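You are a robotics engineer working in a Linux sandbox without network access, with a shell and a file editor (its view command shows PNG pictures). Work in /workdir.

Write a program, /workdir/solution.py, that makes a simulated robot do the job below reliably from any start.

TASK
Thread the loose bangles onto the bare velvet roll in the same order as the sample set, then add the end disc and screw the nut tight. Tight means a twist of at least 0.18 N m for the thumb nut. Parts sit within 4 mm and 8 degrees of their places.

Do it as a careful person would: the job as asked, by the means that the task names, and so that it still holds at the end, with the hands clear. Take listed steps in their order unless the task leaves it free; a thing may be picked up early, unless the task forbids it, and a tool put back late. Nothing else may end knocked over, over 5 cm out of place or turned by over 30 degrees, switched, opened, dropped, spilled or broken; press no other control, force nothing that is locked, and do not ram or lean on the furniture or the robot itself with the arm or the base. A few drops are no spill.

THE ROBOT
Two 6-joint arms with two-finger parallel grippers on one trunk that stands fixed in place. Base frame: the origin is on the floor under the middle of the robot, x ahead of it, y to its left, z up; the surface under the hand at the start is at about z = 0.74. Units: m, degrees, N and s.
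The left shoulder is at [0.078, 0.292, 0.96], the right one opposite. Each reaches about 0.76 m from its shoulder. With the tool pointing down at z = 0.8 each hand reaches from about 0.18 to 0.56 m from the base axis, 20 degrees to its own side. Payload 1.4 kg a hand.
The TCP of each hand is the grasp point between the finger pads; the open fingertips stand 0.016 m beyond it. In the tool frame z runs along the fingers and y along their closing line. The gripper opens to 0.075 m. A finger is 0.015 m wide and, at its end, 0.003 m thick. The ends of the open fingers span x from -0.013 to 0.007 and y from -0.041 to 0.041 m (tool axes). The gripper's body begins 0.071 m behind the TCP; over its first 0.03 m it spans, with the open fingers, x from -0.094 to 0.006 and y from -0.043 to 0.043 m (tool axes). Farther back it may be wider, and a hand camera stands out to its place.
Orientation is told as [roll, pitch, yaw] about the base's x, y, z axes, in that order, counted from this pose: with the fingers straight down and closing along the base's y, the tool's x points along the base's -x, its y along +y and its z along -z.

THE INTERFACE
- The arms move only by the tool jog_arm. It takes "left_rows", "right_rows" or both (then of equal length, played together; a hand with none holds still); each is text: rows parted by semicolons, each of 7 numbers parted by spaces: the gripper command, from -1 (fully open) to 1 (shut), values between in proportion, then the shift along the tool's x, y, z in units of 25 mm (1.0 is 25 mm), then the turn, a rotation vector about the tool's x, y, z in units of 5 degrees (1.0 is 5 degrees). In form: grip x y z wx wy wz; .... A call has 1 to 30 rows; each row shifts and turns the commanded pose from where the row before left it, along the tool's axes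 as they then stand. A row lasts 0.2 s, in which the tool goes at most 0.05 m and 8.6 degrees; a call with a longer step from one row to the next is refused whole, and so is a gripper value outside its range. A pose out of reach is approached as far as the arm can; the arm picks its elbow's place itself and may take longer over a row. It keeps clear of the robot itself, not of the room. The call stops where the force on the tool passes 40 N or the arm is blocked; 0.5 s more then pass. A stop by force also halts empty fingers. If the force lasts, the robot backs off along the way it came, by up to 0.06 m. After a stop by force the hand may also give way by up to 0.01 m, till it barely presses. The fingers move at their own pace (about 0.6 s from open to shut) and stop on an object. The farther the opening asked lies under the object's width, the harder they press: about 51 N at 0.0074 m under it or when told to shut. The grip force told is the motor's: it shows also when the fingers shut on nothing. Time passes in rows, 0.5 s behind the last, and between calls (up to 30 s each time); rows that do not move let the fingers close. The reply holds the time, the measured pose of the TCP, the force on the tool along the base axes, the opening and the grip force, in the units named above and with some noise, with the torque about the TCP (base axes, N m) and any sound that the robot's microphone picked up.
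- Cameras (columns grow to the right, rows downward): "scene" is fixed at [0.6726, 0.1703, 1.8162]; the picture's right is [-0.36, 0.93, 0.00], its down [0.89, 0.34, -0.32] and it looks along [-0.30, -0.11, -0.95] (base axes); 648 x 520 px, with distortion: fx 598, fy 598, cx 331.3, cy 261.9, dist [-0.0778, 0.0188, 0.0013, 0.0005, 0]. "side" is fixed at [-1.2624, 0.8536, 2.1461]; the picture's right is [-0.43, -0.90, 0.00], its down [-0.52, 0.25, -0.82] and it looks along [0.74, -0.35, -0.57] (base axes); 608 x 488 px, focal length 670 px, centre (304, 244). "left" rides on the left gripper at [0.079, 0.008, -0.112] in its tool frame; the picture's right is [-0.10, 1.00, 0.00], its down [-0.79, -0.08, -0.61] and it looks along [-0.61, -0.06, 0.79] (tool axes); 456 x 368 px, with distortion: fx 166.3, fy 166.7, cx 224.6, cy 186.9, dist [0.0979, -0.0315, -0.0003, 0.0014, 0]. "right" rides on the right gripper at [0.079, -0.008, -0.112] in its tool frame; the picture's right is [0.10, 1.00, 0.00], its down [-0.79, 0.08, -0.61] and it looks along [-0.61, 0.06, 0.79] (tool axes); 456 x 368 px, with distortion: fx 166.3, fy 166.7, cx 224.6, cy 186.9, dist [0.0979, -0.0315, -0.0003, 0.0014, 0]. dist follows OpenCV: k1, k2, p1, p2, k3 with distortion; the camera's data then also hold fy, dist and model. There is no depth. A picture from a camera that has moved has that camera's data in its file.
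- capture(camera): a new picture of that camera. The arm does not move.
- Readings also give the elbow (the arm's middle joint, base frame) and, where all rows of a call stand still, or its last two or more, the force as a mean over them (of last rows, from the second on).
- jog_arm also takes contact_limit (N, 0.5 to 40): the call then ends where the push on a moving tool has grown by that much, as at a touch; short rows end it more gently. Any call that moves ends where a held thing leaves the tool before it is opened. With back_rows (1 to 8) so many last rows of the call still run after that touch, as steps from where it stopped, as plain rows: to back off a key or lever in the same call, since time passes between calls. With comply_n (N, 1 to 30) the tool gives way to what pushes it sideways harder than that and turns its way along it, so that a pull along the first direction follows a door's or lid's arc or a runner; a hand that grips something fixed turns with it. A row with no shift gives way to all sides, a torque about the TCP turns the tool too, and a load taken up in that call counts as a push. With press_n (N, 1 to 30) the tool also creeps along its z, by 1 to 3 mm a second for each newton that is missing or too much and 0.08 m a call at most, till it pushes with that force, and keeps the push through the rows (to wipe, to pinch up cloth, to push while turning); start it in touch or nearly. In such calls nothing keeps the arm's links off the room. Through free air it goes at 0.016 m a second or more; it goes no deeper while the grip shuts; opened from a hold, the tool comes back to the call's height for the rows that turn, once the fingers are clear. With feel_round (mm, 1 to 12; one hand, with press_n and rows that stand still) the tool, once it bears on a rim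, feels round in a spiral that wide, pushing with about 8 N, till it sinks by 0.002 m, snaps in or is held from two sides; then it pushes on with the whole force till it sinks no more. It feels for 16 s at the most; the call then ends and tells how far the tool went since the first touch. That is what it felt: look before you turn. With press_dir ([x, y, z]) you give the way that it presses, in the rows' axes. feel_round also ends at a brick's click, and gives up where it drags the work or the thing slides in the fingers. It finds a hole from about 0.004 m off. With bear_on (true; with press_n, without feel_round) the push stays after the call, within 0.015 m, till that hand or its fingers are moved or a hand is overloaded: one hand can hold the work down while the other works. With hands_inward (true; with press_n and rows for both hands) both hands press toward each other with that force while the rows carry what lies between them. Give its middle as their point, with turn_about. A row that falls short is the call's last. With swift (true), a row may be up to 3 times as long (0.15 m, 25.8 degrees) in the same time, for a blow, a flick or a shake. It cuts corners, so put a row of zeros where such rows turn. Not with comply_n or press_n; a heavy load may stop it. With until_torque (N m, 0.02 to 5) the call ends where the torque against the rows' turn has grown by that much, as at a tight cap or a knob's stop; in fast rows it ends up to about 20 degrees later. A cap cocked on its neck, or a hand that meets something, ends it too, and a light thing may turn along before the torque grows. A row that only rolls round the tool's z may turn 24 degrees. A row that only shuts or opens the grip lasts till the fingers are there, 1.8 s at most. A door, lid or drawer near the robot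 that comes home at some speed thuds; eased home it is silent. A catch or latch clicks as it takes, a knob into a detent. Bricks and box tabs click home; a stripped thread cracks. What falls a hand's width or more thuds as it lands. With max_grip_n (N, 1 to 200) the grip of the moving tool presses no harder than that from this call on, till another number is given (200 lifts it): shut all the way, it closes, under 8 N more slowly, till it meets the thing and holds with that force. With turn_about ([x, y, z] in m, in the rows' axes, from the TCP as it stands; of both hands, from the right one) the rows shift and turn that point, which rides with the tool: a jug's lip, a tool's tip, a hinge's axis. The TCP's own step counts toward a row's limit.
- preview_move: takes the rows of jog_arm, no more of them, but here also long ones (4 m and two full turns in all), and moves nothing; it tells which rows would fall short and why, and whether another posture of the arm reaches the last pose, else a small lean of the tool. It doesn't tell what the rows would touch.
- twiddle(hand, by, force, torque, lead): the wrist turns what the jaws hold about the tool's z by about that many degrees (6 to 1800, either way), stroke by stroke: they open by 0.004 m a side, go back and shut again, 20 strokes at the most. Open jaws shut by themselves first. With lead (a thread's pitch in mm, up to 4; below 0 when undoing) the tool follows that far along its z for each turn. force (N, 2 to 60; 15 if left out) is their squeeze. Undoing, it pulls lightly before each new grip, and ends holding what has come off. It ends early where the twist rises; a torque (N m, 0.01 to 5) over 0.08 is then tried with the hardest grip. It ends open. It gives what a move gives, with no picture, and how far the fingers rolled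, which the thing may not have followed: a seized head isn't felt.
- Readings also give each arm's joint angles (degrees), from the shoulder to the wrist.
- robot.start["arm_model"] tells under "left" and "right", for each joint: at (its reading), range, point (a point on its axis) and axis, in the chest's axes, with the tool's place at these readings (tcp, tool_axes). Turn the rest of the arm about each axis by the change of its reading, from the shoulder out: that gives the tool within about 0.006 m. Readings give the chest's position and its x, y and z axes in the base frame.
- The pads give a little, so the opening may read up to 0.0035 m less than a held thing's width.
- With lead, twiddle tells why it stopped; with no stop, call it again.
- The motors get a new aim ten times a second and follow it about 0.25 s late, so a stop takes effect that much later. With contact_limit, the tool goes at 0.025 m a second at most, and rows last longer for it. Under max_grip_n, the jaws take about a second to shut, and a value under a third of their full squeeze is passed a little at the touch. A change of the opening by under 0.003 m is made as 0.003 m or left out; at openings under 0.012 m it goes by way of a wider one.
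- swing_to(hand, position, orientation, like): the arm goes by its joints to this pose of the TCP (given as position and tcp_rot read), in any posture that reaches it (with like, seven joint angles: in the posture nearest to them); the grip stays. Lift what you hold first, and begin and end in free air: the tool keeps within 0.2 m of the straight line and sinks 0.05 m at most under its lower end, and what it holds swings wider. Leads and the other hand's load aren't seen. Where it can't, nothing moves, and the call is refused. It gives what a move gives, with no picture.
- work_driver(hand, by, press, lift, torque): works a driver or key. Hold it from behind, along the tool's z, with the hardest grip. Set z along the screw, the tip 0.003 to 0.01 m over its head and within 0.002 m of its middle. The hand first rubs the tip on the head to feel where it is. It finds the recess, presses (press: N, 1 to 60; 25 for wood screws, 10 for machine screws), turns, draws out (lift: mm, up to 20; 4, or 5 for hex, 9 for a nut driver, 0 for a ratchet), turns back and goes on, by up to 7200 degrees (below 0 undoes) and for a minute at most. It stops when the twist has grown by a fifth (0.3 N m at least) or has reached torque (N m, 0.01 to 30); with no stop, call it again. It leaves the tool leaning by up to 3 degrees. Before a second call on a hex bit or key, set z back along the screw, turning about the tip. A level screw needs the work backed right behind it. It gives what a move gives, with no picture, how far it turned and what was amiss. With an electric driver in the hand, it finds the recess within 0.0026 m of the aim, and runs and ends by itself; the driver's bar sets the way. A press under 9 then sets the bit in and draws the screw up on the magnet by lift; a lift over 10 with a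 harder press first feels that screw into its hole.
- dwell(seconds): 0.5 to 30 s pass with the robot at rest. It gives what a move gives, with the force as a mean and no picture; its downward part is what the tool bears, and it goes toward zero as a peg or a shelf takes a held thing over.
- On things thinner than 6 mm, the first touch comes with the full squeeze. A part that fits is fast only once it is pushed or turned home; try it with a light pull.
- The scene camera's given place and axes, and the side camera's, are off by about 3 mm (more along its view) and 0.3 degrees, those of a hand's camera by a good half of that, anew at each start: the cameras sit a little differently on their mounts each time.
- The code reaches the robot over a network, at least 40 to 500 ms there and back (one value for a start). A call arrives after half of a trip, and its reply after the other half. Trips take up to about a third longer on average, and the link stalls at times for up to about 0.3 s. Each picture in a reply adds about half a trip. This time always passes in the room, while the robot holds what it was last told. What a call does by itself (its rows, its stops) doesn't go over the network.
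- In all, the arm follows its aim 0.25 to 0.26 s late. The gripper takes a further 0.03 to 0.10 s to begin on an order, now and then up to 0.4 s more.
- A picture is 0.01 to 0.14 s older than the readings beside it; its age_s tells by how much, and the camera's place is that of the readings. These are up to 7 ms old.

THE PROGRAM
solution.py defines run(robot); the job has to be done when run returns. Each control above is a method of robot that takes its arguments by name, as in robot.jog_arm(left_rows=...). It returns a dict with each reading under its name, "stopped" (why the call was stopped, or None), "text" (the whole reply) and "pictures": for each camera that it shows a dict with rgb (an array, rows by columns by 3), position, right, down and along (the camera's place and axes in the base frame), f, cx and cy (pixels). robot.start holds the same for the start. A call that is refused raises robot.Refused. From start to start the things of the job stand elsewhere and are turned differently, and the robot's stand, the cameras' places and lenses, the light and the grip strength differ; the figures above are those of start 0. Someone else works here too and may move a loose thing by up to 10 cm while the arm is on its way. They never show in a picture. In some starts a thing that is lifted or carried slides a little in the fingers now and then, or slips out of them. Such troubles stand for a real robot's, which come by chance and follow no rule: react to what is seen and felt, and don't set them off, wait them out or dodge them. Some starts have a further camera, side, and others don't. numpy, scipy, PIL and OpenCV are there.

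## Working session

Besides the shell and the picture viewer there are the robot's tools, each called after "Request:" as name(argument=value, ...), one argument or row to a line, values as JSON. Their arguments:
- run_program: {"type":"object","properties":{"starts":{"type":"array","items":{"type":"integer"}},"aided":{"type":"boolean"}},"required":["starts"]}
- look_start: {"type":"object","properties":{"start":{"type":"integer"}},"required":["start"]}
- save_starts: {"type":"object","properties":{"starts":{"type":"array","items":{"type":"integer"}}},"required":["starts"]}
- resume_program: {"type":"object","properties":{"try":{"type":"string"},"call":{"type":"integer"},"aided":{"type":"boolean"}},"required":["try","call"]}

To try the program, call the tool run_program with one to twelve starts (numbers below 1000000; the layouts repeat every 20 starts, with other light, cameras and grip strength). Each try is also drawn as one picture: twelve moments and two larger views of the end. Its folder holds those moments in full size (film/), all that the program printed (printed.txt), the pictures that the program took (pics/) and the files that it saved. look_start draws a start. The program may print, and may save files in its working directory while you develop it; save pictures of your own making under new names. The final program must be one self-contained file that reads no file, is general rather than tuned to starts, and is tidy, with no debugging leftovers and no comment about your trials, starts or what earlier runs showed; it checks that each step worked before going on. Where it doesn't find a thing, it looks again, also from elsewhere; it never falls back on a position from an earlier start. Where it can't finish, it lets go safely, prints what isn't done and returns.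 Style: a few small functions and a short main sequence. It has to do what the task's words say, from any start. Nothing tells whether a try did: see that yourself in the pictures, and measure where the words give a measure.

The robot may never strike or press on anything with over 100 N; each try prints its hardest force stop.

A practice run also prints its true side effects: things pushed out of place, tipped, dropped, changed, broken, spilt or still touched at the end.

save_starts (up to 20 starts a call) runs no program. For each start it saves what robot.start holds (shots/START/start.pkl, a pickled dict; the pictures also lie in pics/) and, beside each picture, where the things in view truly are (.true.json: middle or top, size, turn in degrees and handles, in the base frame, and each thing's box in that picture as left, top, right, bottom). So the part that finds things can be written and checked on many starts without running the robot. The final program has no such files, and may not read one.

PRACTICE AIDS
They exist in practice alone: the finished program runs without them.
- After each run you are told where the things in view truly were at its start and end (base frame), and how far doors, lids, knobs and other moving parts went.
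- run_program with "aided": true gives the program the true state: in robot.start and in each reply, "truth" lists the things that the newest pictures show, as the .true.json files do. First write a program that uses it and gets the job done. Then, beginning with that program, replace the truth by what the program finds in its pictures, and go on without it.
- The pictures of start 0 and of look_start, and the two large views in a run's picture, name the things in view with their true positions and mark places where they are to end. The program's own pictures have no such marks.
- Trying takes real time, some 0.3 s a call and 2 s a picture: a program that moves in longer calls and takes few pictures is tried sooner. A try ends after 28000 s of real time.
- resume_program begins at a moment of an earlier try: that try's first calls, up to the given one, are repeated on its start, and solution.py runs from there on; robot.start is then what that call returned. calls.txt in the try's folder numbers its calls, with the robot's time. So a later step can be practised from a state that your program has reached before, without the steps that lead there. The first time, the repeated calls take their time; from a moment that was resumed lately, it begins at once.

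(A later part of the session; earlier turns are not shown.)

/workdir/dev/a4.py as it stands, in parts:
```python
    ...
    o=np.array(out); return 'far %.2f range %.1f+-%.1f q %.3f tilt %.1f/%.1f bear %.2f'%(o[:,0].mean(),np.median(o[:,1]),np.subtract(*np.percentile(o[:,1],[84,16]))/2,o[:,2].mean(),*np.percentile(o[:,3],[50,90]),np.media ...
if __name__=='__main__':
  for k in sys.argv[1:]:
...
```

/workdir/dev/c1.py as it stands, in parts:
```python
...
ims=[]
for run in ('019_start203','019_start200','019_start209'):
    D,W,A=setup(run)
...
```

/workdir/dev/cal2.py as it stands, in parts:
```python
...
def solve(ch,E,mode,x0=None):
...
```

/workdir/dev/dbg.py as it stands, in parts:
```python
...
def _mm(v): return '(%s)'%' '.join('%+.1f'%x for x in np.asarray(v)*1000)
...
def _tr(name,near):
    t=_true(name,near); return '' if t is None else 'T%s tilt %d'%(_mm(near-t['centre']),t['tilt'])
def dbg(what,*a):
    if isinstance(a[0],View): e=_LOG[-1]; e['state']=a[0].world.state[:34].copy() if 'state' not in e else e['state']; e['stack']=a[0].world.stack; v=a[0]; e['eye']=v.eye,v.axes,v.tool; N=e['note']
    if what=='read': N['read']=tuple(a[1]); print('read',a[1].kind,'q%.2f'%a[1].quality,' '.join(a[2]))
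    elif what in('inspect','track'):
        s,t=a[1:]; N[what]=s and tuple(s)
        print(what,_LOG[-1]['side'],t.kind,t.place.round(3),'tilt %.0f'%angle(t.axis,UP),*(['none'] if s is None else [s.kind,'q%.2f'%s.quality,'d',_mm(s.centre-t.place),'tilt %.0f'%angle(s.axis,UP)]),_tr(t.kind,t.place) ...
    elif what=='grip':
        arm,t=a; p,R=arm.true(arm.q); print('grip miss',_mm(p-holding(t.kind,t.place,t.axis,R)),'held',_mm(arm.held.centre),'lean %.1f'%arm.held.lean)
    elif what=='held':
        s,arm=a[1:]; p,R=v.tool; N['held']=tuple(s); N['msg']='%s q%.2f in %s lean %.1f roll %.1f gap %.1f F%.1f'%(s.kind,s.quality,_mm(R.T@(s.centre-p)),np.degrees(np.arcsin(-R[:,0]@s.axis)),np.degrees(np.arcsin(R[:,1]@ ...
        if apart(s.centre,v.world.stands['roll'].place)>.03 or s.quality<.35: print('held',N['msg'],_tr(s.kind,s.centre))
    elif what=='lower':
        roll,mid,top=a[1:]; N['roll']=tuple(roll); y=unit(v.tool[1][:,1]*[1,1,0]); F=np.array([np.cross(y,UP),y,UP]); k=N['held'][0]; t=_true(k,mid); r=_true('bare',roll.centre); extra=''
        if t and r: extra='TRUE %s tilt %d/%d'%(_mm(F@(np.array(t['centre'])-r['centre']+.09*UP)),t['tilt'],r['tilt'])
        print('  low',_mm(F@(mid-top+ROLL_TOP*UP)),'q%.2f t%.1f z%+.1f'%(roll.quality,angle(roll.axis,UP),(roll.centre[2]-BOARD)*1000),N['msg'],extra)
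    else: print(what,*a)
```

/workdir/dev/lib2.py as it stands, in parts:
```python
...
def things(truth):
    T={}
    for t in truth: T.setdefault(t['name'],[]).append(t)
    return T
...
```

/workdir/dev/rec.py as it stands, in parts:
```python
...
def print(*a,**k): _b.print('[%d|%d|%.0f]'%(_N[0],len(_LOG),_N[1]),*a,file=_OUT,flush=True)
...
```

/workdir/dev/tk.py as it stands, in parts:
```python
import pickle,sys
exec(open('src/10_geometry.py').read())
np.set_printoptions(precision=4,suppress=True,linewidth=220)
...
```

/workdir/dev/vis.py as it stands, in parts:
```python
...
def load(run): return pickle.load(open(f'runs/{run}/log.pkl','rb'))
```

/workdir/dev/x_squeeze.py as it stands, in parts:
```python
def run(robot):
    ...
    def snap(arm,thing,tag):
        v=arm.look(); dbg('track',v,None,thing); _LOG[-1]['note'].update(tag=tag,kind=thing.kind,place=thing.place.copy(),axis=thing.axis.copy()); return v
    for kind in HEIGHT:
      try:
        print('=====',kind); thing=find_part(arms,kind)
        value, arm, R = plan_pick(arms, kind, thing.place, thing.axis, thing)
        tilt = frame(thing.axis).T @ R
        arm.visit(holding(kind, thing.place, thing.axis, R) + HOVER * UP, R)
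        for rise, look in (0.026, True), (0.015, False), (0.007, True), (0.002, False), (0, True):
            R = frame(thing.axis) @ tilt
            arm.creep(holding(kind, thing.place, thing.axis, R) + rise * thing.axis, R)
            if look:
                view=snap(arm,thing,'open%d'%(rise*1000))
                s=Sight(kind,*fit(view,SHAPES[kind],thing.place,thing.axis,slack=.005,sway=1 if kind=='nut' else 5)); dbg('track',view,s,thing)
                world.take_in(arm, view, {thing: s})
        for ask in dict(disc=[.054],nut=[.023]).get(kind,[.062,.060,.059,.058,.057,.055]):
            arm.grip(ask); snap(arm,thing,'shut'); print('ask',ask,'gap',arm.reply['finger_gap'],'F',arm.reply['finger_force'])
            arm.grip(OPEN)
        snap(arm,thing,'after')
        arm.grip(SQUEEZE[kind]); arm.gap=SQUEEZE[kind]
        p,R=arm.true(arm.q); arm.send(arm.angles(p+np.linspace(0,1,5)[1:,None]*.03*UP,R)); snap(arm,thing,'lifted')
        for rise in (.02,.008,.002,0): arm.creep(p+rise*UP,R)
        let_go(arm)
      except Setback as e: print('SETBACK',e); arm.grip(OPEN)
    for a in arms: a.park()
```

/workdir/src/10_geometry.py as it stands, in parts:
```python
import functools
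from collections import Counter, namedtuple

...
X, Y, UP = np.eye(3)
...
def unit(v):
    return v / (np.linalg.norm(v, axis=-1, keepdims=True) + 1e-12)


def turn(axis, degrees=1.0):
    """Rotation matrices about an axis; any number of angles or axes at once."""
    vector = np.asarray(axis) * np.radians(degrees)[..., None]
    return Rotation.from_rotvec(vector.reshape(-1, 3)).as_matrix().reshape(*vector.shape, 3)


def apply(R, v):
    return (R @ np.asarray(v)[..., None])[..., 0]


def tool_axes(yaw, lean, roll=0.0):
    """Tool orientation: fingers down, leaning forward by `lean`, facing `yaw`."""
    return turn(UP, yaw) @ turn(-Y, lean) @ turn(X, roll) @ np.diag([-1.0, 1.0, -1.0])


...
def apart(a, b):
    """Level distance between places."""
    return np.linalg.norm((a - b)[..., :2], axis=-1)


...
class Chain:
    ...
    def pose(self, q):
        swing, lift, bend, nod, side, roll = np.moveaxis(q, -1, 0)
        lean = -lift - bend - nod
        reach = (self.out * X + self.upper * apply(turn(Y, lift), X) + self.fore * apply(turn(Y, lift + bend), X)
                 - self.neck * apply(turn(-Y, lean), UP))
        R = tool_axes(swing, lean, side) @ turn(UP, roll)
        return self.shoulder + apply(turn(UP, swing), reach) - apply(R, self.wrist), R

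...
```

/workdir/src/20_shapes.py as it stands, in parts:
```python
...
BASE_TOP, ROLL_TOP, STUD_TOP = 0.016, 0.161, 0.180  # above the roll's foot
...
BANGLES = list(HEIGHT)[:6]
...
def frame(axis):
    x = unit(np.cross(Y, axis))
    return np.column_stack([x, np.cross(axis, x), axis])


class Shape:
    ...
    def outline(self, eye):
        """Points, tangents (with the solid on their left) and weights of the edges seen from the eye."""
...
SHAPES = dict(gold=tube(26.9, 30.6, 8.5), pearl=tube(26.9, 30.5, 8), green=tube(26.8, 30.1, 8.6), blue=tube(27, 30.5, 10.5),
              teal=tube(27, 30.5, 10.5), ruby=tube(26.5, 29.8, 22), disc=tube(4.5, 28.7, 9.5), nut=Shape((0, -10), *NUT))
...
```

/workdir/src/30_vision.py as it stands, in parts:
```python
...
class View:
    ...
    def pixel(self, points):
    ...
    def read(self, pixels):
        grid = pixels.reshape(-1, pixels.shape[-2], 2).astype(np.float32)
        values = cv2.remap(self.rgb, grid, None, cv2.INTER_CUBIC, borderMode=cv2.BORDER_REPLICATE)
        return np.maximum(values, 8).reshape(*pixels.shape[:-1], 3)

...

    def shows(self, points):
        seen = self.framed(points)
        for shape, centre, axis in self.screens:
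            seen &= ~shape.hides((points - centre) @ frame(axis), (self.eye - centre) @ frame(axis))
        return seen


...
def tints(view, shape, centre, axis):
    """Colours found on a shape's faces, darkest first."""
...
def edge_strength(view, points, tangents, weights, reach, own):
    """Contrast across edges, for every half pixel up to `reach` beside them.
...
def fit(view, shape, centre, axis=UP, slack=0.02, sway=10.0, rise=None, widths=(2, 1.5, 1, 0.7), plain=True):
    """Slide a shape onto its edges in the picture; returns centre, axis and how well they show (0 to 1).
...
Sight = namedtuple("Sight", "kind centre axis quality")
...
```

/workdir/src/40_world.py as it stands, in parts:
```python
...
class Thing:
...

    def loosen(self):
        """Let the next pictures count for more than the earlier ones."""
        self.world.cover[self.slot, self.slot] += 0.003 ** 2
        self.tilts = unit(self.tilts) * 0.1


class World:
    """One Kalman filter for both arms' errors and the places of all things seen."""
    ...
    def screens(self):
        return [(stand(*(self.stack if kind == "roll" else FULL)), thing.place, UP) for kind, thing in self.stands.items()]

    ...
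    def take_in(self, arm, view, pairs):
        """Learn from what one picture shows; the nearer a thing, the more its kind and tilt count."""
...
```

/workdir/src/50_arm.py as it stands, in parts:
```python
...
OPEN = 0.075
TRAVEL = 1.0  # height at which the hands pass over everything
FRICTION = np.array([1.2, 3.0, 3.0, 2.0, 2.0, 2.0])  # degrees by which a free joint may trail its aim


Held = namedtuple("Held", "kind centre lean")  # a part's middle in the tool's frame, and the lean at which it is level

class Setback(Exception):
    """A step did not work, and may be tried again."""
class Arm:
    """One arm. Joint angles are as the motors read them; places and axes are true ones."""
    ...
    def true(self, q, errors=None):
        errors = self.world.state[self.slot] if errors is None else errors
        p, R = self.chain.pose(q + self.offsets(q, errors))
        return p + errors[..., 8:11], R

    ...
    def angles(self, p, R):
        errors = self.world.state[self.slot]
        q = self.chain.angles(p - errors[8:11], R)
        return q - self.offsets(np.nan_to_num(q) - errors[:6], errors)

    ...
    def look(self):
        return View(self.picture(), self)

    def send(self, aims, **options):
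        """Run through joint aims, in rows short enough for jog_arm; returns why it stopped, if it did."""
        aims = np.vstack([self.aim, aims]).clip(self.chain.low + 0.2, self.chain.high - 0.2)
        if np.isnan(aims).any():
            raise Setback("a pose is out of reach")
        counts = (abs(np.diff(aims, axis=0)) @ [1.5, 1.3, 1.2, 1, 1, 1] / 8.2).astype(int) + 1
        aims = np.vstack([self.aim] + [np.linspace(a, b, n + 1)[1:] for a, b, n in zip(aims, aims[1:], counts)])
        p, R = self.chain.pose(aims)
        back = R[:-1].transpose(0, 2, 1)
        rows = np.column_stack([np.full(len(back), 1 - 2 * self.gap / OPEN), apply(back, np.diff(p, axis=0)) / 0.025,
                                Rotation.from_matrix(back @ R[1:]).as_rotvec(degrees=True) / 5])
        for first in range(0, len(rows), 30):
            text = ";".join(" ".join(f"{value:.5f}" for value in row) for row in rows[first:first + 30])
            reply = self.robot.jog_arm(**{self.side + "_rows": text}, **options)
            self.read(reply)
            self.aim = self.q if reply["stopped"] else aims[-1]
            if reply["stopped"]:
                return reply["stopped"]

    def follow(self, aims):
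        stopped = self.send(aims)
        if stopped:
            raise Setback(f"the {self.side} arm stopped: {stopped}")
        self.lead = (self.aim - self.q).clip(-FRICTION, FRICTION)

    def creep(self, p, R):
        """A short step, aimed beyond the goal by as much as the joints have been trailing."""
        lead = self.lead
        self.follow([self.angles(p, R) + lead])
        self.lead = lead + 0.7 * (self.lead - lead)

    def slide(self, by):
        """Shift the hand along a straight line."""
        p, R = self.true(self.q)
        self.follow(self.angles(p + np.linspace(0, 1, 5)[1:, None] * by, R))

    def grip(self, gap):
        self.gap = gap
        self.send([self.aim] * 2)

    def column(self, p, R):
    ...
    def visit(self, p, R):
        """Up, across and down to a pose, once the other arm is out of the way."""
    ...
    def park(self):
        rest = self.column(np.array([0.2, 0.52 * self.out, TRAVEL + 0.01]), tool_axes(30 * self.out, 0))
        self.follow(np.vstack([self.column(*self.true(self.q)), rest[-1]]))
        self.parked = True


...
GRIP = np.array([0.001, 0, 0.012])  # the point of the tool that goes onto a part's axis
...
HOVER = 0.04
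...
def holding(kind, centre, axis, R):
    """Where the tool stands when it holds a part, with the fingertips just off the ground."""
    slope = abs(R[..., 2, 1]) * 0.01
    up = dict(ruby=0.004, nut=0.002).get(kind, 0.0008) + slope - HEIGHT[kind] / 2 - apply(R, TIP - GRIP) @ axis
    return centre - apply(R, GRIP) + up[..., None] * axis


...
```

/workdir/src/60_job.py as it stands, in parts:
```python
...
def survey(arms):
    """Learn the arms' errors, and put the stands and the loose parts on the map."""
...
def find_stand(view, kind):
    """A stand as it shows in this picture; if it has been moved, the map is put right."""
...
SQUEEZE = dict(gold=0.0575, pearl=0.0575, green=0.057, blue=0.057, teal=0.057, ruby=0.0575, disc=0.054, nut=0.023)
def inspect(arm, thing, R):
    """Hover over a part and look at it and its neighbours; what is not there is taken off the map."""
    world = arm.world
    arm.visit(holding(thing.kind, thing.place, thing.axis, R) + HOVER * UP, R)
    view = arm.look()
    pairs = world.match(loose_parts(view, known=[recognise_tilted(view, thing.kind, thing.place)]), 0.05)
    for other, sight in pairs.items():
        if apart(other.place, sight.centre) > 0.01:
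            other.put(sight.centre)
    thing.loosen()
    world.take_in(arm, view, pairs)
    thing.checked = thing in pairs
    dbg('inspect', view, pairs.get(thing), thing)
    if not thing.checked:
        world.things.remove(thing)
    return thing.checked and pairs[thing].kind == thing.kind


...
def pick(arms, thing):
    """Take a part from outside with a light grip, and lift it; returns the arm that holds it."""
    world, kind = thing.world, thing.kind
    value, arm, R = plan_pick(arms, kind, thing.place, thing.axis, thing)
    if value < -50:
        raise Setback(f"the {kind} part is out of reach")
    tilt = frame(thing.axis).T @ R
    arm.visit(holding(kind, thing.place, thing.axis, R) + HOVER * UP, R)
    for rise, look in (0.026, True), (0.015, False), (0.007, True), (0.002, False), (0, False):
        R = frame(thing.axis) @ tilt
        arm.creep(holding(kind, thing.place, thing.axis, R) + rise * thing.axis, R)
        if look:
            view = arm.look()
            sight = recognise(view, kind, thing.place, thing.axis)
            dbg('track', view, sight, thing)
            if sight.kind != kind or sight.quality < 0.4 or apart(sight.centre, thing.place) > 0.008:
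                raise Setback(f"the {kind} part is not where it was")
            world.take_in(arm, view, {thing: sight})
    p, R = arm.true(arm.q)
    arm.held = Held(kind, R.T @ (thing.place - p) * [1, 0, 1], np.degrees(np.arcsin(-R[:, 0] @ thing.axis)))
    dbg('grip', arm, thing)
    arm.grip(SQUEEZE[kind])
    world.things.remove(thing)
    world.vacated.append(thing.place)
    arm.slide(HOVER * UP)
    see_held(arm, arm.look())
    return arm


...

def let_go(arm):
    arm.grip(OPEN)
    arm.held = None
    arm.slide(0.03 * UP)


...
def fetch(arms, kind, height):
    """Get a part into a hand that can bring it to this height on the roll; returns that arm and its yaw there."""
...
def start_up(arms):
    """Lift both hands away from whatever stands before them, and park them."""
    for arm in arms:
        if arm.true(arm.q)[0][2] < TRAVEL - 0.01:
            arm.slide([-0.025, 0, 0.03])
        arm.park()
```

View /workdir/view/a.png

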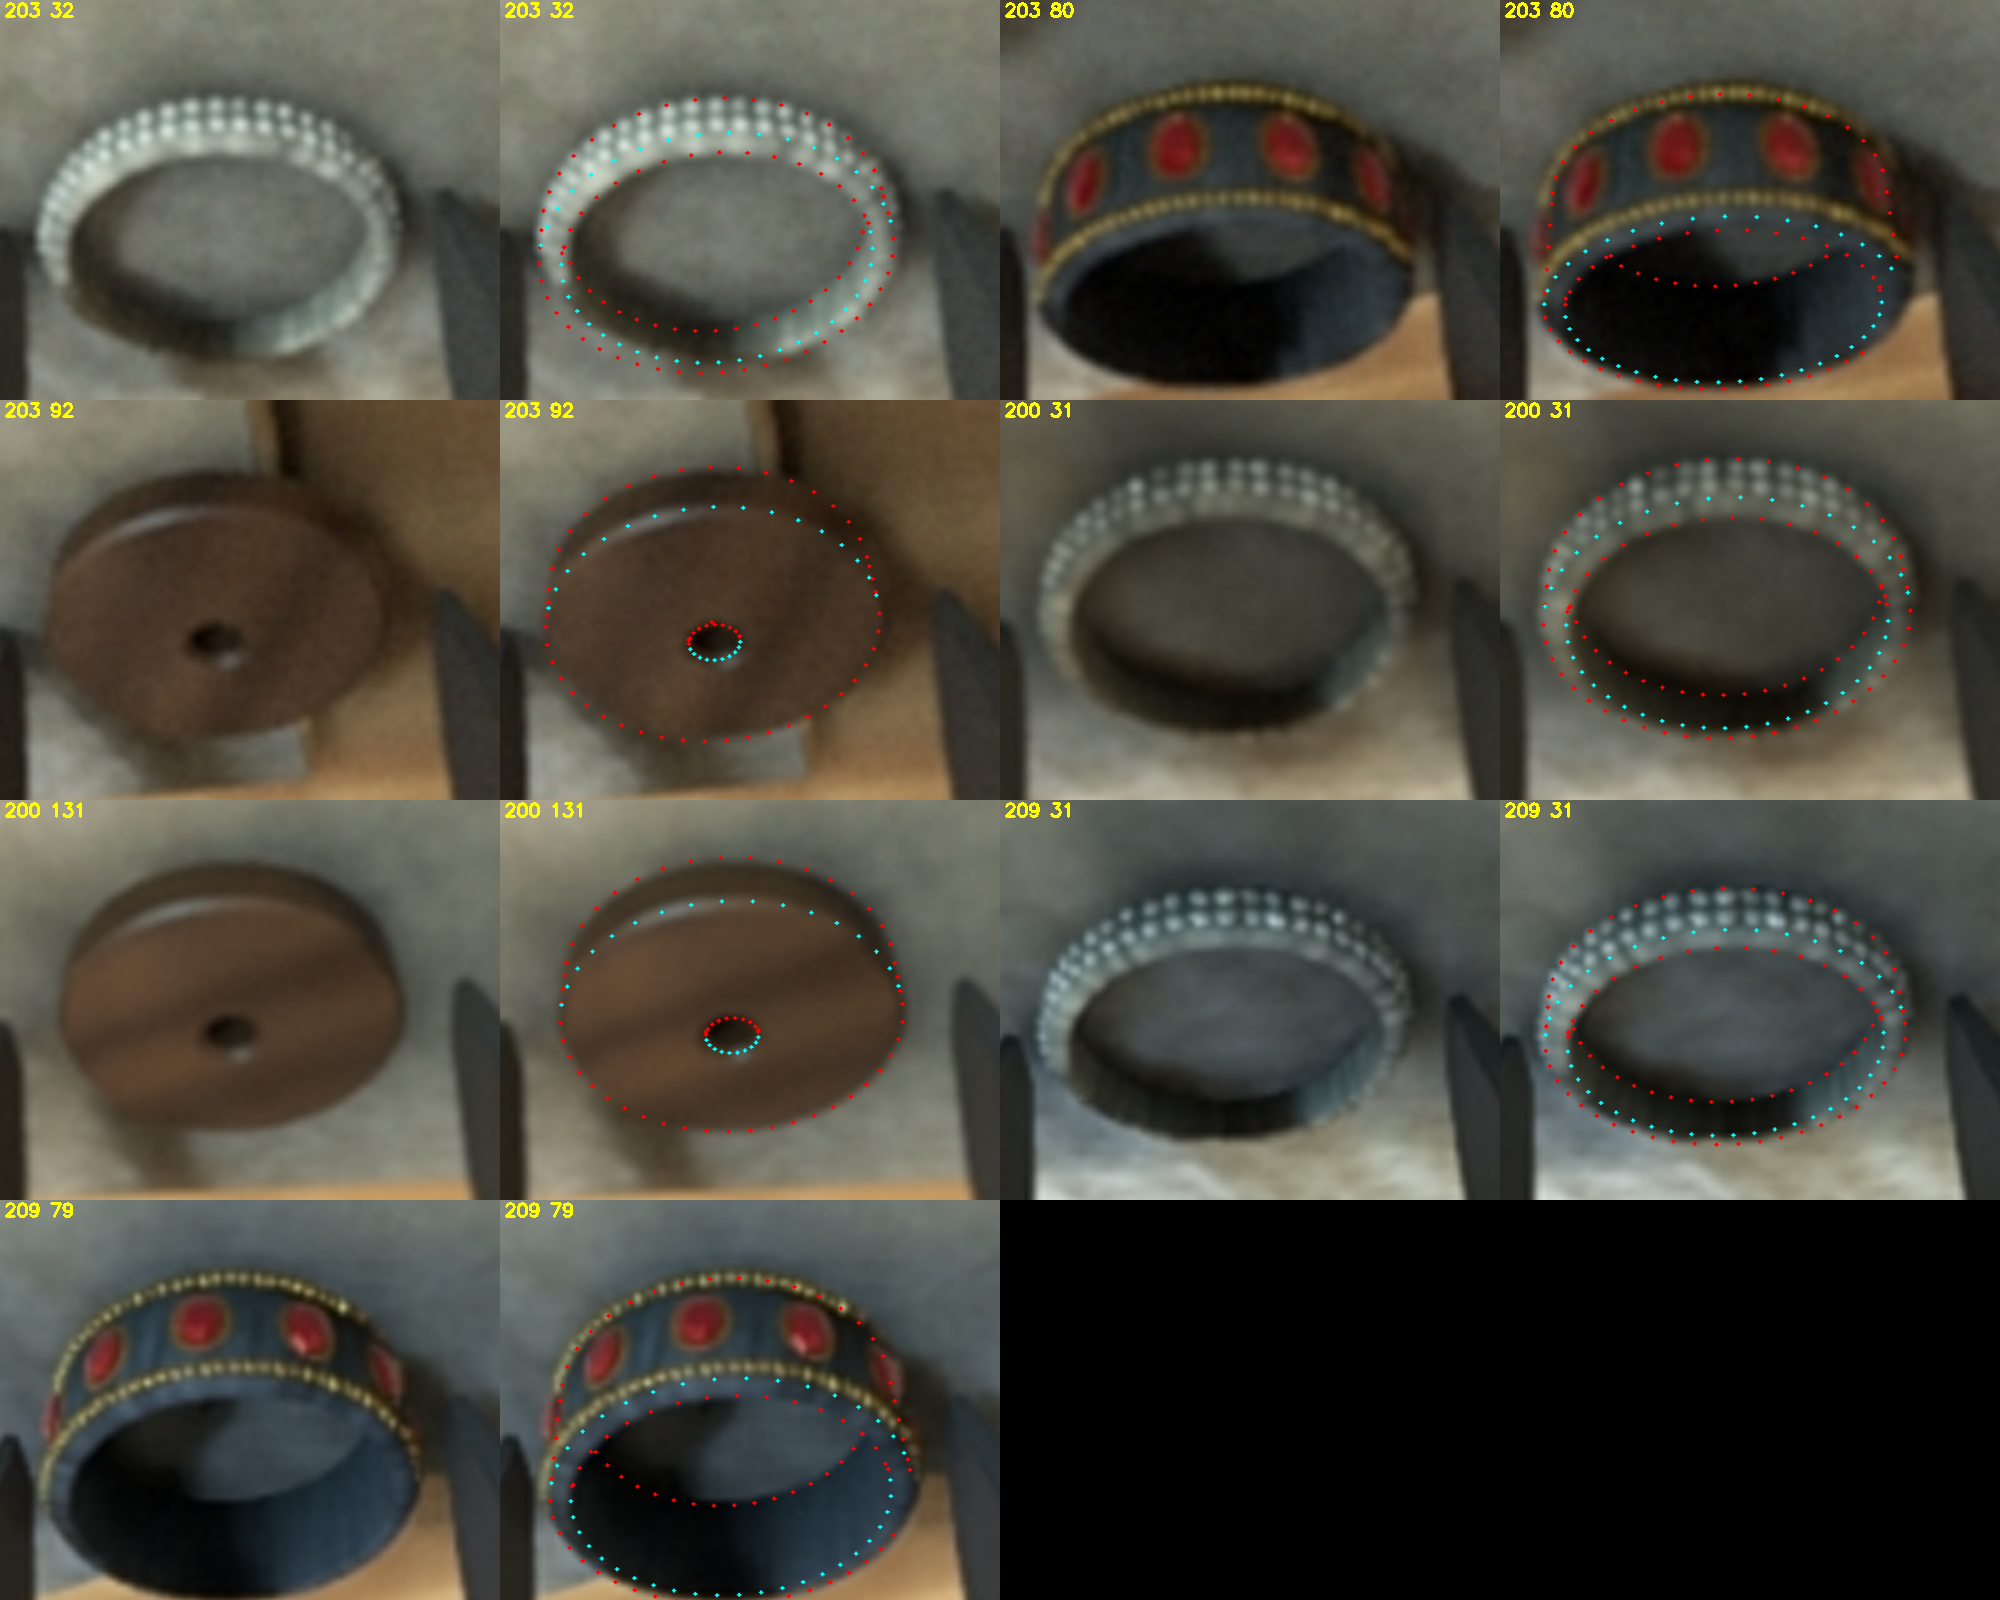

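```bash
cd /workdir && cat > dev/c2.py <<'EOF'
from off import *
from scipy.optimize import minimize
def gfit(v,shape,c,ax,y,free,s0=(0,0)):
    """fit with params: lateral, up-in-image (perp to ray), sx, sy, tip about y ; ray fixed"""
    y=unit(y-ax*(y@ax)); x=np.cross(y,ax); F=np.column_stack([x,y,ax]); ray=unit(c-v.eye); e1=unit(y-ray*(y@ray)); e2=np.cross(ray,e1)
    z=np.array([0,0,*s0,0.,0.])
    def pts(z,local):
        Fz=turn(y,z[4]*100)@F; M=Fz*[1+z[2],1+z[3],1]; return c+e1*z[0]+e2*z[1]+ray*z[5],M
    for width in (2,1.5,1,.7,.7):
        cc,M=pts(z,None); P,T,Wt=shape.outline(np.linalg.solve(M,v.eye-cc)); seen=v.shows(cc+P@M.T); P,T,Wt=P[seen],T[seen],Wt[seen]
        own=np.median(tints(v,shape,cc,ax),axis=0)
        for _ in range(3):
            cc,M=pts(z,None); px,across,offs,st=edge_strength(v,cc+P@M.T,T@M.T,Wt,np.ceil(3*width),own)
            vote=(st+.01)**3*np.exp(-(offs/width)**2/2); off=vote@offs/vote.sum(1); w=Wt*np.minimum(4*st[:,abs(offs)<=width].max(1),1)/(1+(off/width)**2)
            J=[]
            for j in free:
                d=z.copy(); d[j]+=1e-5; c2,M2=pts(d,None); J.append(((v.pixel(c2+P@M2.T)-px)*across).sum(1)*1e5)
            J=np.array(J).T; z[free]+=np.linalg.solve(J.T*w@J+np.eye(len(free))*10,J.T*w@off)
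    return z,np.sqrt((w*off**2).sum()/w.sum())
if __name__=='__main__':
  for run in ('019_start203','019_start200','019_start209'):
    D,W,A=setup(run)
    for i,e in enumerate(D['log']):
        N=e['note']
        if N.get('tag')=='open0': k,c,ax,q=N['track']; v=vw(D,W,A,i); p,R=v.tool; ch=R.T@(c-p); ah=R.T@ax; print(run,k,(ch*1000).round(1),end=': ')
        if N.get('tag') in('open0','shut','after','lifted') and k in sys.argv[1:]:
            v=vw(D,W,A,i); p,R=v.tool; cc=p+R@(ch*[1,1 if v.gap>.063 else .3,1]); s=min(0,(v.gap-.062)/.062)
            z,r=gfit(v,SHAPES[k],cc,R@ah,R[:,1],[0,1,2,3],(0,s)); print('%s%.1f:%+.1f/%+.1f'%(N['tag'][0],v.gap*1000,z[2]*100,z[3]*100),end=' ')
        if N.get('tag')=='lifted': print()
EOF
python3 dev/c2.py gold pearl green blue teal ruby disc
```

```text
019_start203 gold [ 3.4 -0.3 13.2]: o75.2:+0.3/+0.4 s62.4:+1.2/-1.8 s60.4:+0.6/-4.3 s59.2:+0.1/-4.2 s58.4:+0.1/-5.9 s57.2:+0.2/-7.3 s56.0:+0.6/-9.1 a74.8:+0.1/+0.2 l57.2:+0.2/-5.9 
019_start203 pearl [-1.1 -0.1 11.4]: o75.2:-0.4/+0.5 s62.0:-0.4/-0.7 s60.0:-0.6/-4.0 s59.2:-2.2/-5.8 s58.4:-1.2/-6.4 s57.6:-0.8/-7.4 s55.6:+3.8/-9.3 a74.8:+0.9/-0.2 l57.6:-2.5/-5.9 
019_start203 green [ 3.2 -0.4 13.2]: o75.2:-0.1/+0.2 s62.0:+0.5/+0.3 s60.0:+0.7/-3.2 s59.2:+1.4/-5.2 s58.4:+0.7/-6.2 s57.2:+0.9/-7.5 s55.2:+0.2/-10.9 a75.2:+0.2/-0.0 l57.2:+1.1/-7.0 
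019_start203 blue [ 2.9 -1.1 12.2]: o75.2:+0.7/-0.7 s62.0:+1.2/-1.4 s60.0:+0.9/-2.2 s59.2:+0.9/-3.8 s58.4:+0.9/-4.9 s57.2:+0.7/-6.5 s55.2:+1.1/-9.5 a75.2:+1.2/-1.2 l57.2:+2.2/-6.6 
019_start203 teal [ 0.6  1.4 13.6]: o75.2:+0.5/-0.4 s62.0:-3.7/-2.7 s60.0:-0.1/-3.8 s59.2:+0.6/-5.4 s58.4:+0.6/-6.7 s57.2:+0.7/-8.4 s55.6:+1.0/-11.5 a75.2:+0.1/-0.5 l57.2:+0.2/-8.2 
019_start203 ruby [-1.6  0.7  9.3]: o74.8:-2.6/+2.3 s61.6:-1.2/-2.2 s60.0:-1.0/-4.3 s59.2:-1.6/-0.8 s58.4:-0.7/-7.1 s57.6:-1.0/-7.7 s55.6:-1.2/-11.0 a74.4:-2.1/+5.9 l58.0:-2.0/-0.3 
019_start203 disc [ 3.3 -0.5 15.1]: o74.8:-0.9/+0.7 s56.8:-2.2/+3.7 a74.8:-0.7/+1.0 l56.8:-2.6/+1.2 
019_start203 nut [-1.8 -0.4 13.2]: 
019_start200 gold [ 1.4 -2.  14. ]: o75.0:-0.4/+0.1 s62.2:+0.6/-1.9 s59.2:+0.5/-3.4 s57.8:+0.2/-4.3 s56.5:+0.5/-6.2 s54.7:+0.4/-5.3 s55.2:+0.0/-8.0 a75.0:+0.5/+1.7 l55.8:+1.1/-7.1 
019_start200 pearl [ 0.  -1.2 11.4]: o74.8:-1.2/+0.8 s61.9:+0.5/-1.2 s60.0:+0.0/-3.7 s57.8:-0.1/-6.4 s56.3:+0.5/-8.6 s55.4:+0.2/-10.1 s52.7:+0.1/-7.6 a74.8:-0.9/+1.0 l55.9:+2.5/-10.0 
019_start200 green [ 0.1 -0.2 12.9]: o74.9:-0.3/+0.1 s62.0:+0.1/-1.0 s58.7:+0.6/-6.9 s58.8:+0.6/-6.3 s56.3:+0.4/-10.0 s54.2:+0.1/-6.9 s52.6:+0.3/-9.2 a75.0:+0.1/-0.1 l55.7:+0.3/-10.0 
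019_start200 blue [ 0.8 -0.2 12.2]: o75.0:+0.7/-0.5 s62.2:+0.8/-1.1 s58.9:+0.7/-5.5 s57.7:+0.9/-7.8 s57.2:+0.9/-8.3 s55.4:+0.7/-11.7 s53.5:+1.2/-14.2 a75.0:+0.6/-0.6 l55.3:+2.1/-11.1 
019_start200 teal [ 1.3  0.9 11.7]: o74.6:+0.2/-0.3 s61.7:+0.2/-0.8 s59.8:-0.1/-2.2 s58.9:+0.1/-3.5 s57.1:-0.0/-6.2 s55.8:-0.2/-8.2 s54.5:-0.1/-10.5 a75.0:-0.1/-0.3 l55.3:-0.0/-7.9 
019_start200 disc [ 1.1 -0.3 13.4]: o75.0:-1.9/+1.2 s57.5:-1.0/-0.4 a74.5:-1.5/+1.1 l57.6:-1.7/-0.1 
019_start200 nut [-3.3 -1.3  9.3]: 
019_start209 gold [-0.1  0.3 11.4]: o75.1:+0.0/+0.2 s62.2:+0.2/-0.3 s60.2:+0.1/-2.7 s59.5:-0.1/-3.8 s58.5:+0.3/-5.7 s57.5:-0.1/-7.0 s56.1:-0.1/-8.4 a75.1:+0.5/-0.2 l57.8:-0.0/-6.5 
019_start209 pearl [ 2.  -1.  11.2]: o75.1:-1.2/+1.4 s61.9:-1.2/+0.6 s60.2:-1.2/-0.8 s59.2:-1.4/-2.6 s58.1:-1.4/-4.3 s57.5:-0.9/-5.6 s55.8:-1.4/-8.2 a74.5:-0.8/+0.5 l57.8:+0.6/-6.6 
019_start209 green [ 2.8 -0.2 13.3]: o74.8:-0.0/+0.1 s61.9:+0.2/-0.2 s59.8:-0.5/-1.8 s59.2:-0.4/-3.8 s58.1:-0.4/-4.4 s57.1:-0.0/-6.4 s55.4:-0.3/-8.9 a75.1:-0.2/-0.0 l57.1:+1.5/-5.6 
019_start209 blue [ 2.2 -0.2 12.1]: o75.1:+0.1/-0.1 s62.2:+0.4/-0.6 s60.2:+0.2/-3.4 s59.2:+1.0/-4.4 s58.1:+1.1/-6.2 s57.5:+1.2/-7.6 s55.4:+1.2/-10.5 a75.1:+1.4/+0.2 l57.5:+1.6/-6.2 
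019_start209 teal [ 0.8  0.3 11.4]: o74.8:+0.6/-0.5 s61.9:+0.4/-0.6 s60.2:+0.4/-3.4 s59.2:+0.3/-4.9 s58.1:+0.3/-6.4 s57.5:+0.0/-7.5 s55.4:+0.1/-10.5 a75.1:+0.2/-0.0 l57.5:+1.3/-8.3 
019_start209 ruby [-1.5 -0.6  8.9]: o75.1:-2.8/+3.6 s62.2:-2.6/+0.7 s60.2:-3.0/-0.5 s59.2:-2.7/-3.1 s58.1:-3.0/-4.4 s57.5:-3.1/-4.9 s55.8:-2.7/-8.3 a74.8:-2.8/+2.8 l57.8:-2.4/-6.6 
019_start209 nut [-3.4  0.2 12.6]: 
```

```bash
cd /workdir
cat dev/x_fr.py; ls runs | tr '\n' ' '
```

```text
FRICTION=np.array([.35,1.0,1.2,.75,.7,.5])
class Arm:
    def __init__(self,robot,side):
        self.robot,self.side,self.out=robot,side,{'left':1,'right':-1}[side]
        self.chain=Chain(robot.start['arm_model'][side],np.array(robot.start['chest position']))
        self.read(robot.start); self.aim=self.q.copy(); self.gap=.075; self.sag=np.zeros(6); self.friction=FRICTION.copy(); self.way=np.zeros(6)
    def read(self,reply):
        roll,pitch,yaw=reply[self.side+'_tcp_rot']
        self.q=self.chain.angles(np.array(reply[self.side+'_position']),tool_axes(yaw,-pitch,roll)); self.reply=reply
    def send(self,aims,**options):
        aims=np.vstack([self.aim,aims]); steps=(np.abs(np.diff(aims,axis=0))@[1.5,1.3,1.2,1,1,1]/8.2).astype(int)+1
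        aims=np.vstack([aims[0]]+[np.linspace(a,b,n+1)[1:] for a,b,n in zip(aims,aims[1:],steps)]); p,R=self.chain.pose(aims)
        back=R[:-1].transpose(0,2,1)
        rows=np.column_stack([np.full(len(back),1-2*self.gap/.075),apply(back,np.diff(p,axis=0))/.025,Rotation.from_matrix(back@R[1:]).as_rotvec(degrees=True)/5])
        for i in range(0,len(rows),30):
            self.read(self.robot.jog_arm(**{self.side+'_rows':';'.join(' '.join('%.5f'%v for v in r) for r in rows[i:i+30])},**options))
            if self.reply['stopped']: self.aim=self.q.copy(); return False
        self.aim=aims[-1]; return True
    def go(self,goal,tag=''):
        q0=self.q.copy(); d=goal-q0; way=np.where(abs(d)>.04,np.sign(d),self.way); lead=self.sag+self.friction*way
        ok=self.send(np.clip([q0+lead,goal+lead],self.chain.low+.3,self.chain.high-.3))
        _EXTRA.append((self.side,tag,q0,goal,self.aim.copy(),self.q.copy(),self.reply['time_s']))
        miss=self.aim-lead-self.q; turned=(way!=self.way)&(abs(d)<3)
        self.friction+=turned*miss*way/2; self.sag+=np.where(turned,miss/2,miss); self.way=way
        return ok
    def upright(self,p,yaw,lean=0,roll=0):
        q=self.chain.angles(np.array(p,float),tool_axes(yaw,np.arange(lean,70.),roll)); return q[np.argmax(self.chain.margin(q)>4)]
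    def park(self): self.go(self.upright([.2,self.out*.52,1.01],self.out*30),'park')
    def look(self,tag): self.robot.capture(camera=self.side); _LOG[-1]['note']=dict(tag=tag,q=self.q,way=self.way)
_EXTRA=[]
TOUR=[(.27,.40,10,0,0),(.42,.42,-30,6,0),(.40,.25,35,8,10),(.27,.22,-10,0,0),(.42,.10,-75,4,-8),(.27,.04,-15,0,0)]

def run(robot):
    a=Arm(robot,'left'); q=a.chain.angles(np.array([.40,.05,.96]),tool_axes(-36,16)); a.send([q])
    def log(j): _EXTRA.append((j,a.aim.copy(),a.q.copy(),np.array(a.reply['left_joint angles'])[[0,1,3,4,5,6]]))
    for k in range(8): a.send([a.aim]); log(9)
    for j in(0,2,3):
        for d in ([.1]*24+[-.1]*24)*(2 if j==3 else 1):
            aim=a.aim.copy(); aim[j]+=d; a.send([aim]); log(j)
    p,R=a.chain.pose(a.aim)
    for z in list(range(0,-30,-1))+list(range(-30,0)): a.send([a.chain.angles(p+UP*z/1000,R)]); log(8)
002_start0 003_start0 003_start7 004_start0 004_start9 006_start0 007_start0 008_start0 009_start0 010_start0 011_start0 012_start0 013_start101 013_start103 014_start101 014_start103 014_start106 014_start107 014_start112 014_start116 014_start117 014_start118 015_start106 016_start106 017_start203 017_start206 017_start207 017_start212 018_start200 018_start203 019_start200 019_start203 019_start209 
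```

```bash
cd /workdir && python3 - <<'EOF'
import pickle,numpy as np,glob
np.set_printoptions(precision=2,suppress=True,linewidth=250)
for r in ('015_start106','016_start106'):
    E=pickle.load(open(f'runs/{r}/log.pkl','rb'))['extra']
    if len(E[0])!=4: continue
    for j in (0,2,3):
        L=[e for e in E if e[0]==j][:48]; print(j,'aim',np.array([e[1][j]-L[0][1][j] for e in L])); print('   q',np.array([e[2][j]-L[0][1][j] for e in L]))
    L=[e for e in E if e[0]==8]; print(np.array([e[1]-e[2] for e in L])[:,1:4].T)
EOF
```

```text
0 aim [ 0.   0.1  0.2  0.3  0.4  0.5  0.6  0.7  0.8  0.9  1.   1.1  1.2  1.3  1.4  1.5  1.6  1.7  1.8  1.9  2.   2.1  2.2  2.3  2.2  2.1  2.   1.9  1.8  1.7  1.6  1.5  1.4  1.3  1.2  1.1  1.   0.9  0.8  0.7  0.6  0.5  0.4  0.3  0.2  0.1  0.  -0.1]
   q [0.02 0.11 0.18 0.17 0.26 0.28 0.47 0.45 0.49 0.51 0.62 0.8  0.92 1.03 1.14 1.15 1.3  1.44 1.46 1.66 1.69 1.83 1.83 2.   1.99 1.96 1.74 1.86 1.8  1.72 1.72 1.7  1.68 1.64 1.48 1.29 1.26 1.16 0.96 0.96 0.83 0.82 0.75 0.59 0.51 0.44 0.25 0.25]
2 aim [ 0.   0.1  0.2  0.3  0.4  0.5  0.6  0.7  0.8  0.9  1.   1.1  1.2  1.3  1.4  1.5  1.6  1.7  1.8  1.9  2.   2.1  2.2  2.3  2.2  2.1  2.   1.9  1.8  1.7  1.6  1.5  1.4  1.3  1.2  1.1  1.   0.9  0.8  0.7  0.6  0.5  0.4  0.3  0.2  0.1  0.  -0.1]
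   q [-0.04 -0.09 -0.05 -0.02  0.04  0.19  0.27  0.27  0.24  0.74  0.71  0.73  0.73  0.76  1.06  1.14  1.14  1.38  1.45  1.68  1.71  1.73  2.01  2.06  2.06  2.06  1.93  2.03  1.95  1.9   1.78  1.77  1.82  1.46  1.45  1.24  1.2   0.73  0.71  0.58  0.72
  0.54  0.56  0.55  0.61  0.62  0.59  0.54]
3 aim [ 0.   0.1  0.2  0.3  0.4  0.5  0.6  0.7  0.8  0.9  1.   1.1  1.2  1.3  1.4  1.5  1.6  1.7  1.8  1.9  2.   2.1  2.2  2.3  2.2  2.1  2.   1.9  1.8  1.7  1.6  1.5  1.4  1.3  1.2  1.1  1.   0.9  0.8  0.7  0.6  0.5  0.4  0.3  0.2  0.1  0.  -0.1]
   q [-0.23 -0.19 -0.21  0.03 -0.07 -0.07 -0.07 -0.07 -0.07  0.98  1.01  1.04  1.04  0.9   0.9   1.04  1.94  1.92  1.8   1.92  1.92  1.94  2.32  2.37  2.47  2.46  2.47  2.47  2.53  2.48  2.49  1.68  1.71  1.71  1.7   1.72  1.72  0.88  0.85  0.85  0.84
  0.99  0.85  0.42  0.28  0.4   0.26  0.26]
[[-0.1  -0.08 -0.05 -0.06 -0.11 -0.14 -0.07 -0.11 -0.17 -0.15 -0.14 -0.19 -0.08 -0.15 -0.15 -0.2  -0.12 -0.07 -0.09 -0.07 -0.1  -0.1  -0.03 -0.14 -0.16  0.02 -0.05 -0.03 -0.09 -0.08 -0.04 -0.06 -0.09 -0.09 -0.06 -0.02 -0.07 -0.14 -0.12 -0.06 -0.05
  -0.16 -0.04 -0.14 -0.18 -0.12 -0.12 -0.15 -0.13 -0.13 -0.11 -0.11 -0.15 -0.11 -0.18 -0.14 -0.1  -0.1  -0.11 -0.08]
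 [ 0.16  0.35  0.55  0.79  0.45  0.63  0.75  0.45  0.7   0.69  0.53  0.69  0.27  0.41  0.42  0.16  0.22  0.25  0.21  0.24  0.39  0.38  0.16  0.41  0.57  0.04  0.26  0.18  0.39  0.54  0.27  0.07 -0.09 -0.32 -0.52 -0.84 -1.   -0.82 -0.88 -0.91 -0.79
  -0.88 -0.98 -0.72 -0.73 -0.68 -0.79 -0.5  -0.62 -0.74 -0.78 -0.99 -0.72 -0.91 -0.7  -0.85 -0.78 -0.74 -0.71 -0.63]
 [-0.16 -0.37 -0.5  -0.73 -0.44 -0.59 -0.67 -0.44 -0.63 -0.53 -0.39 -0.5  -0.29 -0.36 -0.37 -0.16 -0.19 -0.17 -0.22 -0.26 -0.39 -0.28 -0.13 -0.27 -0.31 -0.06 -0.21 -0.15 -0.3  -0.36 -0.23 -0.01  0.18  0.41  0.48  0.66  0.86  0.67  0.6   0.77  0.54
   0.64  0.72  0.56  0.61  0.5   0.61  0.35  0.45  0.47  0.59  0.8   0.47  0.43  0.39  0.59  0.58  0.53  0.53  0.51]]
```

```bash
cd /workdir && python3 - <<'EOF'
import re
def sub(f,a,b,cnt=1):
    s=open(f).read(); assert a in s,(f,a); open(f,'w').write(s.replace(a,b,cnt))
sub('src/10_geometry.py','import functools\n','import copy\nimport functools\n')
sub('src/30_vision.py','''    def shows(self, points):''','''    def widened(self, factor):
        """This view of the room stretched along the fingers' closing line, in which a squeezed ring is round again."""
        view, (p, R) = copy.copy(self), self.tool
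        stretch = R * [1, factor, 1] @ R.T
        view.eye, view.axes, view.gap = p + stretch @ (self.eye - p), np.linalg.solve(stretch, self.axes), self.gap * factor
        return view

    def shows(self, points):''')
sub('src/50_arm.py','''Held = namedtuple("Held", "kind centre lean")  # a part's middle in the tool's frame, and the lean at which it is level''',
'''# A part in the hand: its middle in the tool's frame, the lean at which it is level, and the share of its width left by the grip.
Held = namedtuple("Held", "kind centre lean width")''')
s=open('src/50_arm.py').read()
a=s.index('    def send(self'); b=s.index('    def slide(self')
s=s[:a]+'''    def send(self, aims, **options):
        """Run through joint aims, in rows short enough for jog_arm; returns why it stopped, if it did."""
        aims = np.vstack([self.aim, aims]).clip(self.chain.low + 0.2, self.chain.high - 0.2)
        if np.isnan(aims).any():
            raise Setback("a pose is out of reach")
        counts = (abs(np.diff(aims, axis=0)) @ [1.5, 1.3, 1.2, 1, 1, 1] / 8.2).astype(int) + 1
        aims = np.vstack([self.aim] + [np.linspace(a, b, n + 1)[1:] for a, b, n in zip(aims, aims[1:], counts)])
        p, R = self.chain.pose(aims[:31])
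        back = R[:-1].transpose(0, 2, 1)
        rows = np.column_stack([np.full(len(back), 1 - 2 * self.gap / OPEN), apply(back, np.diff(p, axis=0)) / 0.025,
                                Rotation.from_matrix(back @ R[1:]).as_rotvec(degrees=True) / 5])
        text = ";".join(" ".join(f"{value:.5f}" for value in row) for row in rows)
        reply = self.robot.jog_arm(**{self.side + "_rows": text}, **options)
        self.read(reply)
        stopped, done = reply["stopped"], len(rows)
        self.aim = self.q if stopped else aims[done]
        if stopped and "left the tool" in stopped:  # a light grip is also told as lost; the next picture settles it
            stopped, done = None, np.linalg.norm(aims[:done] - self.q, axis=1).argmin()
        return stopped or (self.send(aims[done + 1:], **options) if done + 1 < len(aims) else None)

    def follow(self, aims):
        stopped = self.send(aims)
        if stopped:
            raise Setback(f"the {self.side} arm stopped: {stopped}")
        self.lead = (self.aim - self.q).clip(-FRICTION, FRICTION)

    def creep(self, p, R):
        """A short step, aimed beyond the goal by as much as the joints have been trailing.

        The last two joints stick and slip, so they are left alone unless they have far to go.
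        """
        goal, lead, point = self.angles(p, R), self.lead, p + R @ GRIP
        rest = np.append([False] * 4, abs(goal - self.q)[4:] < 1.5)
        for _ in range(3):
            R = self.true(np.nan_to_num(np.where(rest, self.q, goal)))[1]
            goal = self.angles(point - R @ GRIP, R)
        way = goal - self.q
        lead = np.where((way * lead < 0) & (abs(way) > TURNABOUT), -0.5 * lead, lead)
        self.follow([np.where(rest, self.aim, goal + lead)])
        dbg('creep', self, goal, lead, way)
        self.lead = lead + 0.7 * (self.lead - lead)

'''+s[b:]
s=s.replace('''# degrees by which a free joint may trail its aim
''','''# degrees by which a free joint may trail its aim
TURNABOUT = np.array([0.06, 9, 9, 9, 1.5, 1.5])  # a step back of this many degrees has to cross the joint's friction
''')
open('src/50_arm.py','w').write(s)

s=open('src/60_job.py').read()
a=s.index('    for rise, look in (0.026'); b=s.index('def let_go')
s=s[:a]+'''    for rise, look in (0.026, True), (0.015, False), (0.007, True), (0.002, False), (0, True):
        R = frame(thing.axis) @ tilt
        arm.creep(holding(kind, thing.place, thing.axis, R) + rise * thing.axis, R)
        if look:
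            view = arm.look()
            sight = Sight(kind, *fit(view, SHAPES[kind], thing.place, thing.axis, slack=0.005, sway=1 if kind == "nut" else 5))
            dbg('track', view, sight, thing)
            if sight.quality < 0.4 or apart(sight.centre, thing.place) > 0.008:
                raise Setback(f"the {kind} part is not where it was")
            thing.loosen(0.001)
            world.take_in(arm, view, {thing: sight})
    dbg('grip', arm, thing)
    arm.grip(SQUEEZE[kind])
    world.things.remove(thing)
    world.vacated.append(thing.place)
    gauge(arm, kind, thing.place, thing.axis)
    arm.slide(HOVER * UP)
    see_held(arm, arm.look())
    return arm


def fit_held(view, held, shift=0.0, tip=0.0):
    """The part in the hand as it shows in a picture, and how well it shows."""
    p, R = view.tool
    middle, axis, quality = fit(view.widened(1 / held.width), SHAPES[held.kind], p + R @ (held.centre + shift),
                                R @ tool_axes(0, held.lean + tip)[2], slack=0.003, sway=0.5 if held.kind == "nut" else 3)
    return held._replace(centre=R.T @ (middle - p) * [1, held.width, 1], lean=np.degrees(np.arcsin(-R[:, 0] @ axis))), quality


def gauge(arm, kind, place, axis):
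    """A bangle gives in the grip: find the width at which it shows as far off as it lay."""
    view = arm.look()
    p, R = view.tool
    held = Held(kind, R.T @ (place - p) * [1, 0, 1], np.degrees(np.arcsin(-R[:, 0] @ axis)), view.gap / 0.062 if kind in BANGLES else 1)
    far = np.linalg.norm(held.centre - arm.mount[0])
    dbg('gauge', held)
    for _ in range(4):
        held = fit_held(view, held)[0]
        share = far / np.linalg.norm(held.centre - arm.mount[0])
        held = held._replace(centre=arm.mount[0] + (held.centre - arm.mount[0]) * share, width=held.width * share)
    arm.held = held
    dbg('gauge', held)


def see_held(arm, view):
    """Measure how the part sits in the fingers; returns its middle. Its distance is kept unless it has slid."""
    before, (p, R) = arm.held, view.tool
    fits = [fit_held(view, before)]
    if fits[0][1] < 0.5:
        fits += [fit_held(view, before, shift, tip) for shift in (0.004 * X, -0.004 * X, 0.004 * UP) for tip in (-15, 0, 15)]
    held, quality = max(fits, key=lambda found: found[1])
    dbg('held', view, held, quality, arm)
    if quality < 0.35:
        raise Setback(f"the {held.kind} part is not in the fingers")
    ray, moved = unit(before.centre - arm.mount[0]), held.centre - before.centre
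    if np.linalg.norm(np.cross(ray, moved)) < 0.001:
        held = held._replace(centre=held.centre - ray * (ray @ moved))
    arm.held = held
    view.screens.append((SHAPES[held.kind], p + R @ held.centre, R @ tool_axes(0, held.lean)[2]))
    return p + R @ held.centre


'''+s[b:]
s=s.replace('thing.loosen()','thing.loosen(0.003)')
open('src/60_job.py','w').write(s)
sub('src/40_world.py','def loosen(self):','def loosen(self, by):')
sub('src/40_world.py','+= 0.003 ** 2\n        self.tilts = unit(self.tilts) * 0.1','+= by ** 2\n        self.tilts = unit(self.tilts) * 0.1')

s=open('dev/dbg.py').read()
a=s.index("    elif what=='grip'"); b=s.index("    elif what=='lower'")
s=s[:a]+'''    elif what=='grip':
        arm,t=a; p,R=arm.true(arm.q); print('grip miss',_mm(p-holding(t.kind,t.place,t.axis,R)))
    elif what=='gauge': h=a[0]; print('gauge',_mm(h.centre),'lean %.1f w %.3f'%(h.lean,h.width))
    elif what=='creep': arm,goal,lead,way=a; _EXTRA.append((_N[0],arm.side,goal,lead,way,arm.aim.copy(),arm.q.copy()))
    elif what=='held':
        h,q,arm=a[1:]; p,R=v.tool; c=p+R@h.centre; N['hold']=tuple(h); N['held']=(h.kind,c,R@tool_axes(0,h.lean)[2],q); N['msg']='%s q%.2f in %s lean %.1f gap %.1f F%.1f'%(h.kind,q,_mm(h.centre),h.lean,v.gap*1000,arm.reply['finger_force'])
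        if apart(c,v.world.stands['roll'].place)>.03 or q<.35: print('held',N['msg'],_tr(h.kind,c))
'''+s[b:]+'_EXTRA=[]\n'
open('dev/dbg.py','w').write(s)
EOF
cat > dev/x_tol.py <<'EOF'

def run(robot):
    world = World()
    arms = [Arm(robot, side, world) for side in ("left", "right")]
    arms[0].other, arms[1].other = arms[::-1]
    start_up(arms); survey(arms)
    world.parts=('gold','teal','pearl','blue','green')*2+('ruby','disc','nut')
    for kind in ('green','gold'):
        arm,yaw=fetch(arms,kind,.13); F=turn(UP,yaw); lean0=arm.held.lean
        def step(h,off):
            view=arm.look(); middle=see_held(arm,view); roll=find_stand(view,'roll'); top=roll.centre+ROLL_TOP*roll.axis; dbg('lower',view,roll,middle,top)
            R=tool_axes(yaw,arm.held.lean if h>.165 else lean0); arm.creep(top+(h+.005-ROLL_TOP)*UP+F@off-R@arm.held.centre,R)
        for off in [(0,0),(0,1.5),(0,-1.5),(1.5,0),(-1.5,0),(0,3),(3,0)]:
            print('=== off',off); off=np.array([*off,0])/1000; lean0=arm.held.lean
            R=tool_axes(yaw,arm.held.lean); arm.visit(world.stands['roll'].place+.21*UP-R@arm.held.centre,R)
            for h in (.19,.18,.17,.161,.152,.143,.134): step(h,off)
            view=arm.look(); middle=see_held(arm,view); roll=find_stand(view,'roll'); dbg('lower',view,roll,middle,roll.centre+ROLL_TOP*roll.axis)
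            arm.slide(.075*UP)
        print('=== last'); lean0=arm.held.lean
        R=tool_axes(yaw,arm.held.lean); arm.visit(world.stands['roll'].place+.21*UP-R@arm.held.centre,R)
        for h in (.19,.18,.17,.161,.152,.143,.134,.125): step(h,np.zeros(3))
        let_go(arm); world.stack+=(kind,)
    for a in arms: a.park()
EOF
bash dev/build.sh src/*.py dev/x_tol.py dev/dbg.py
```

```text
(no output)
```

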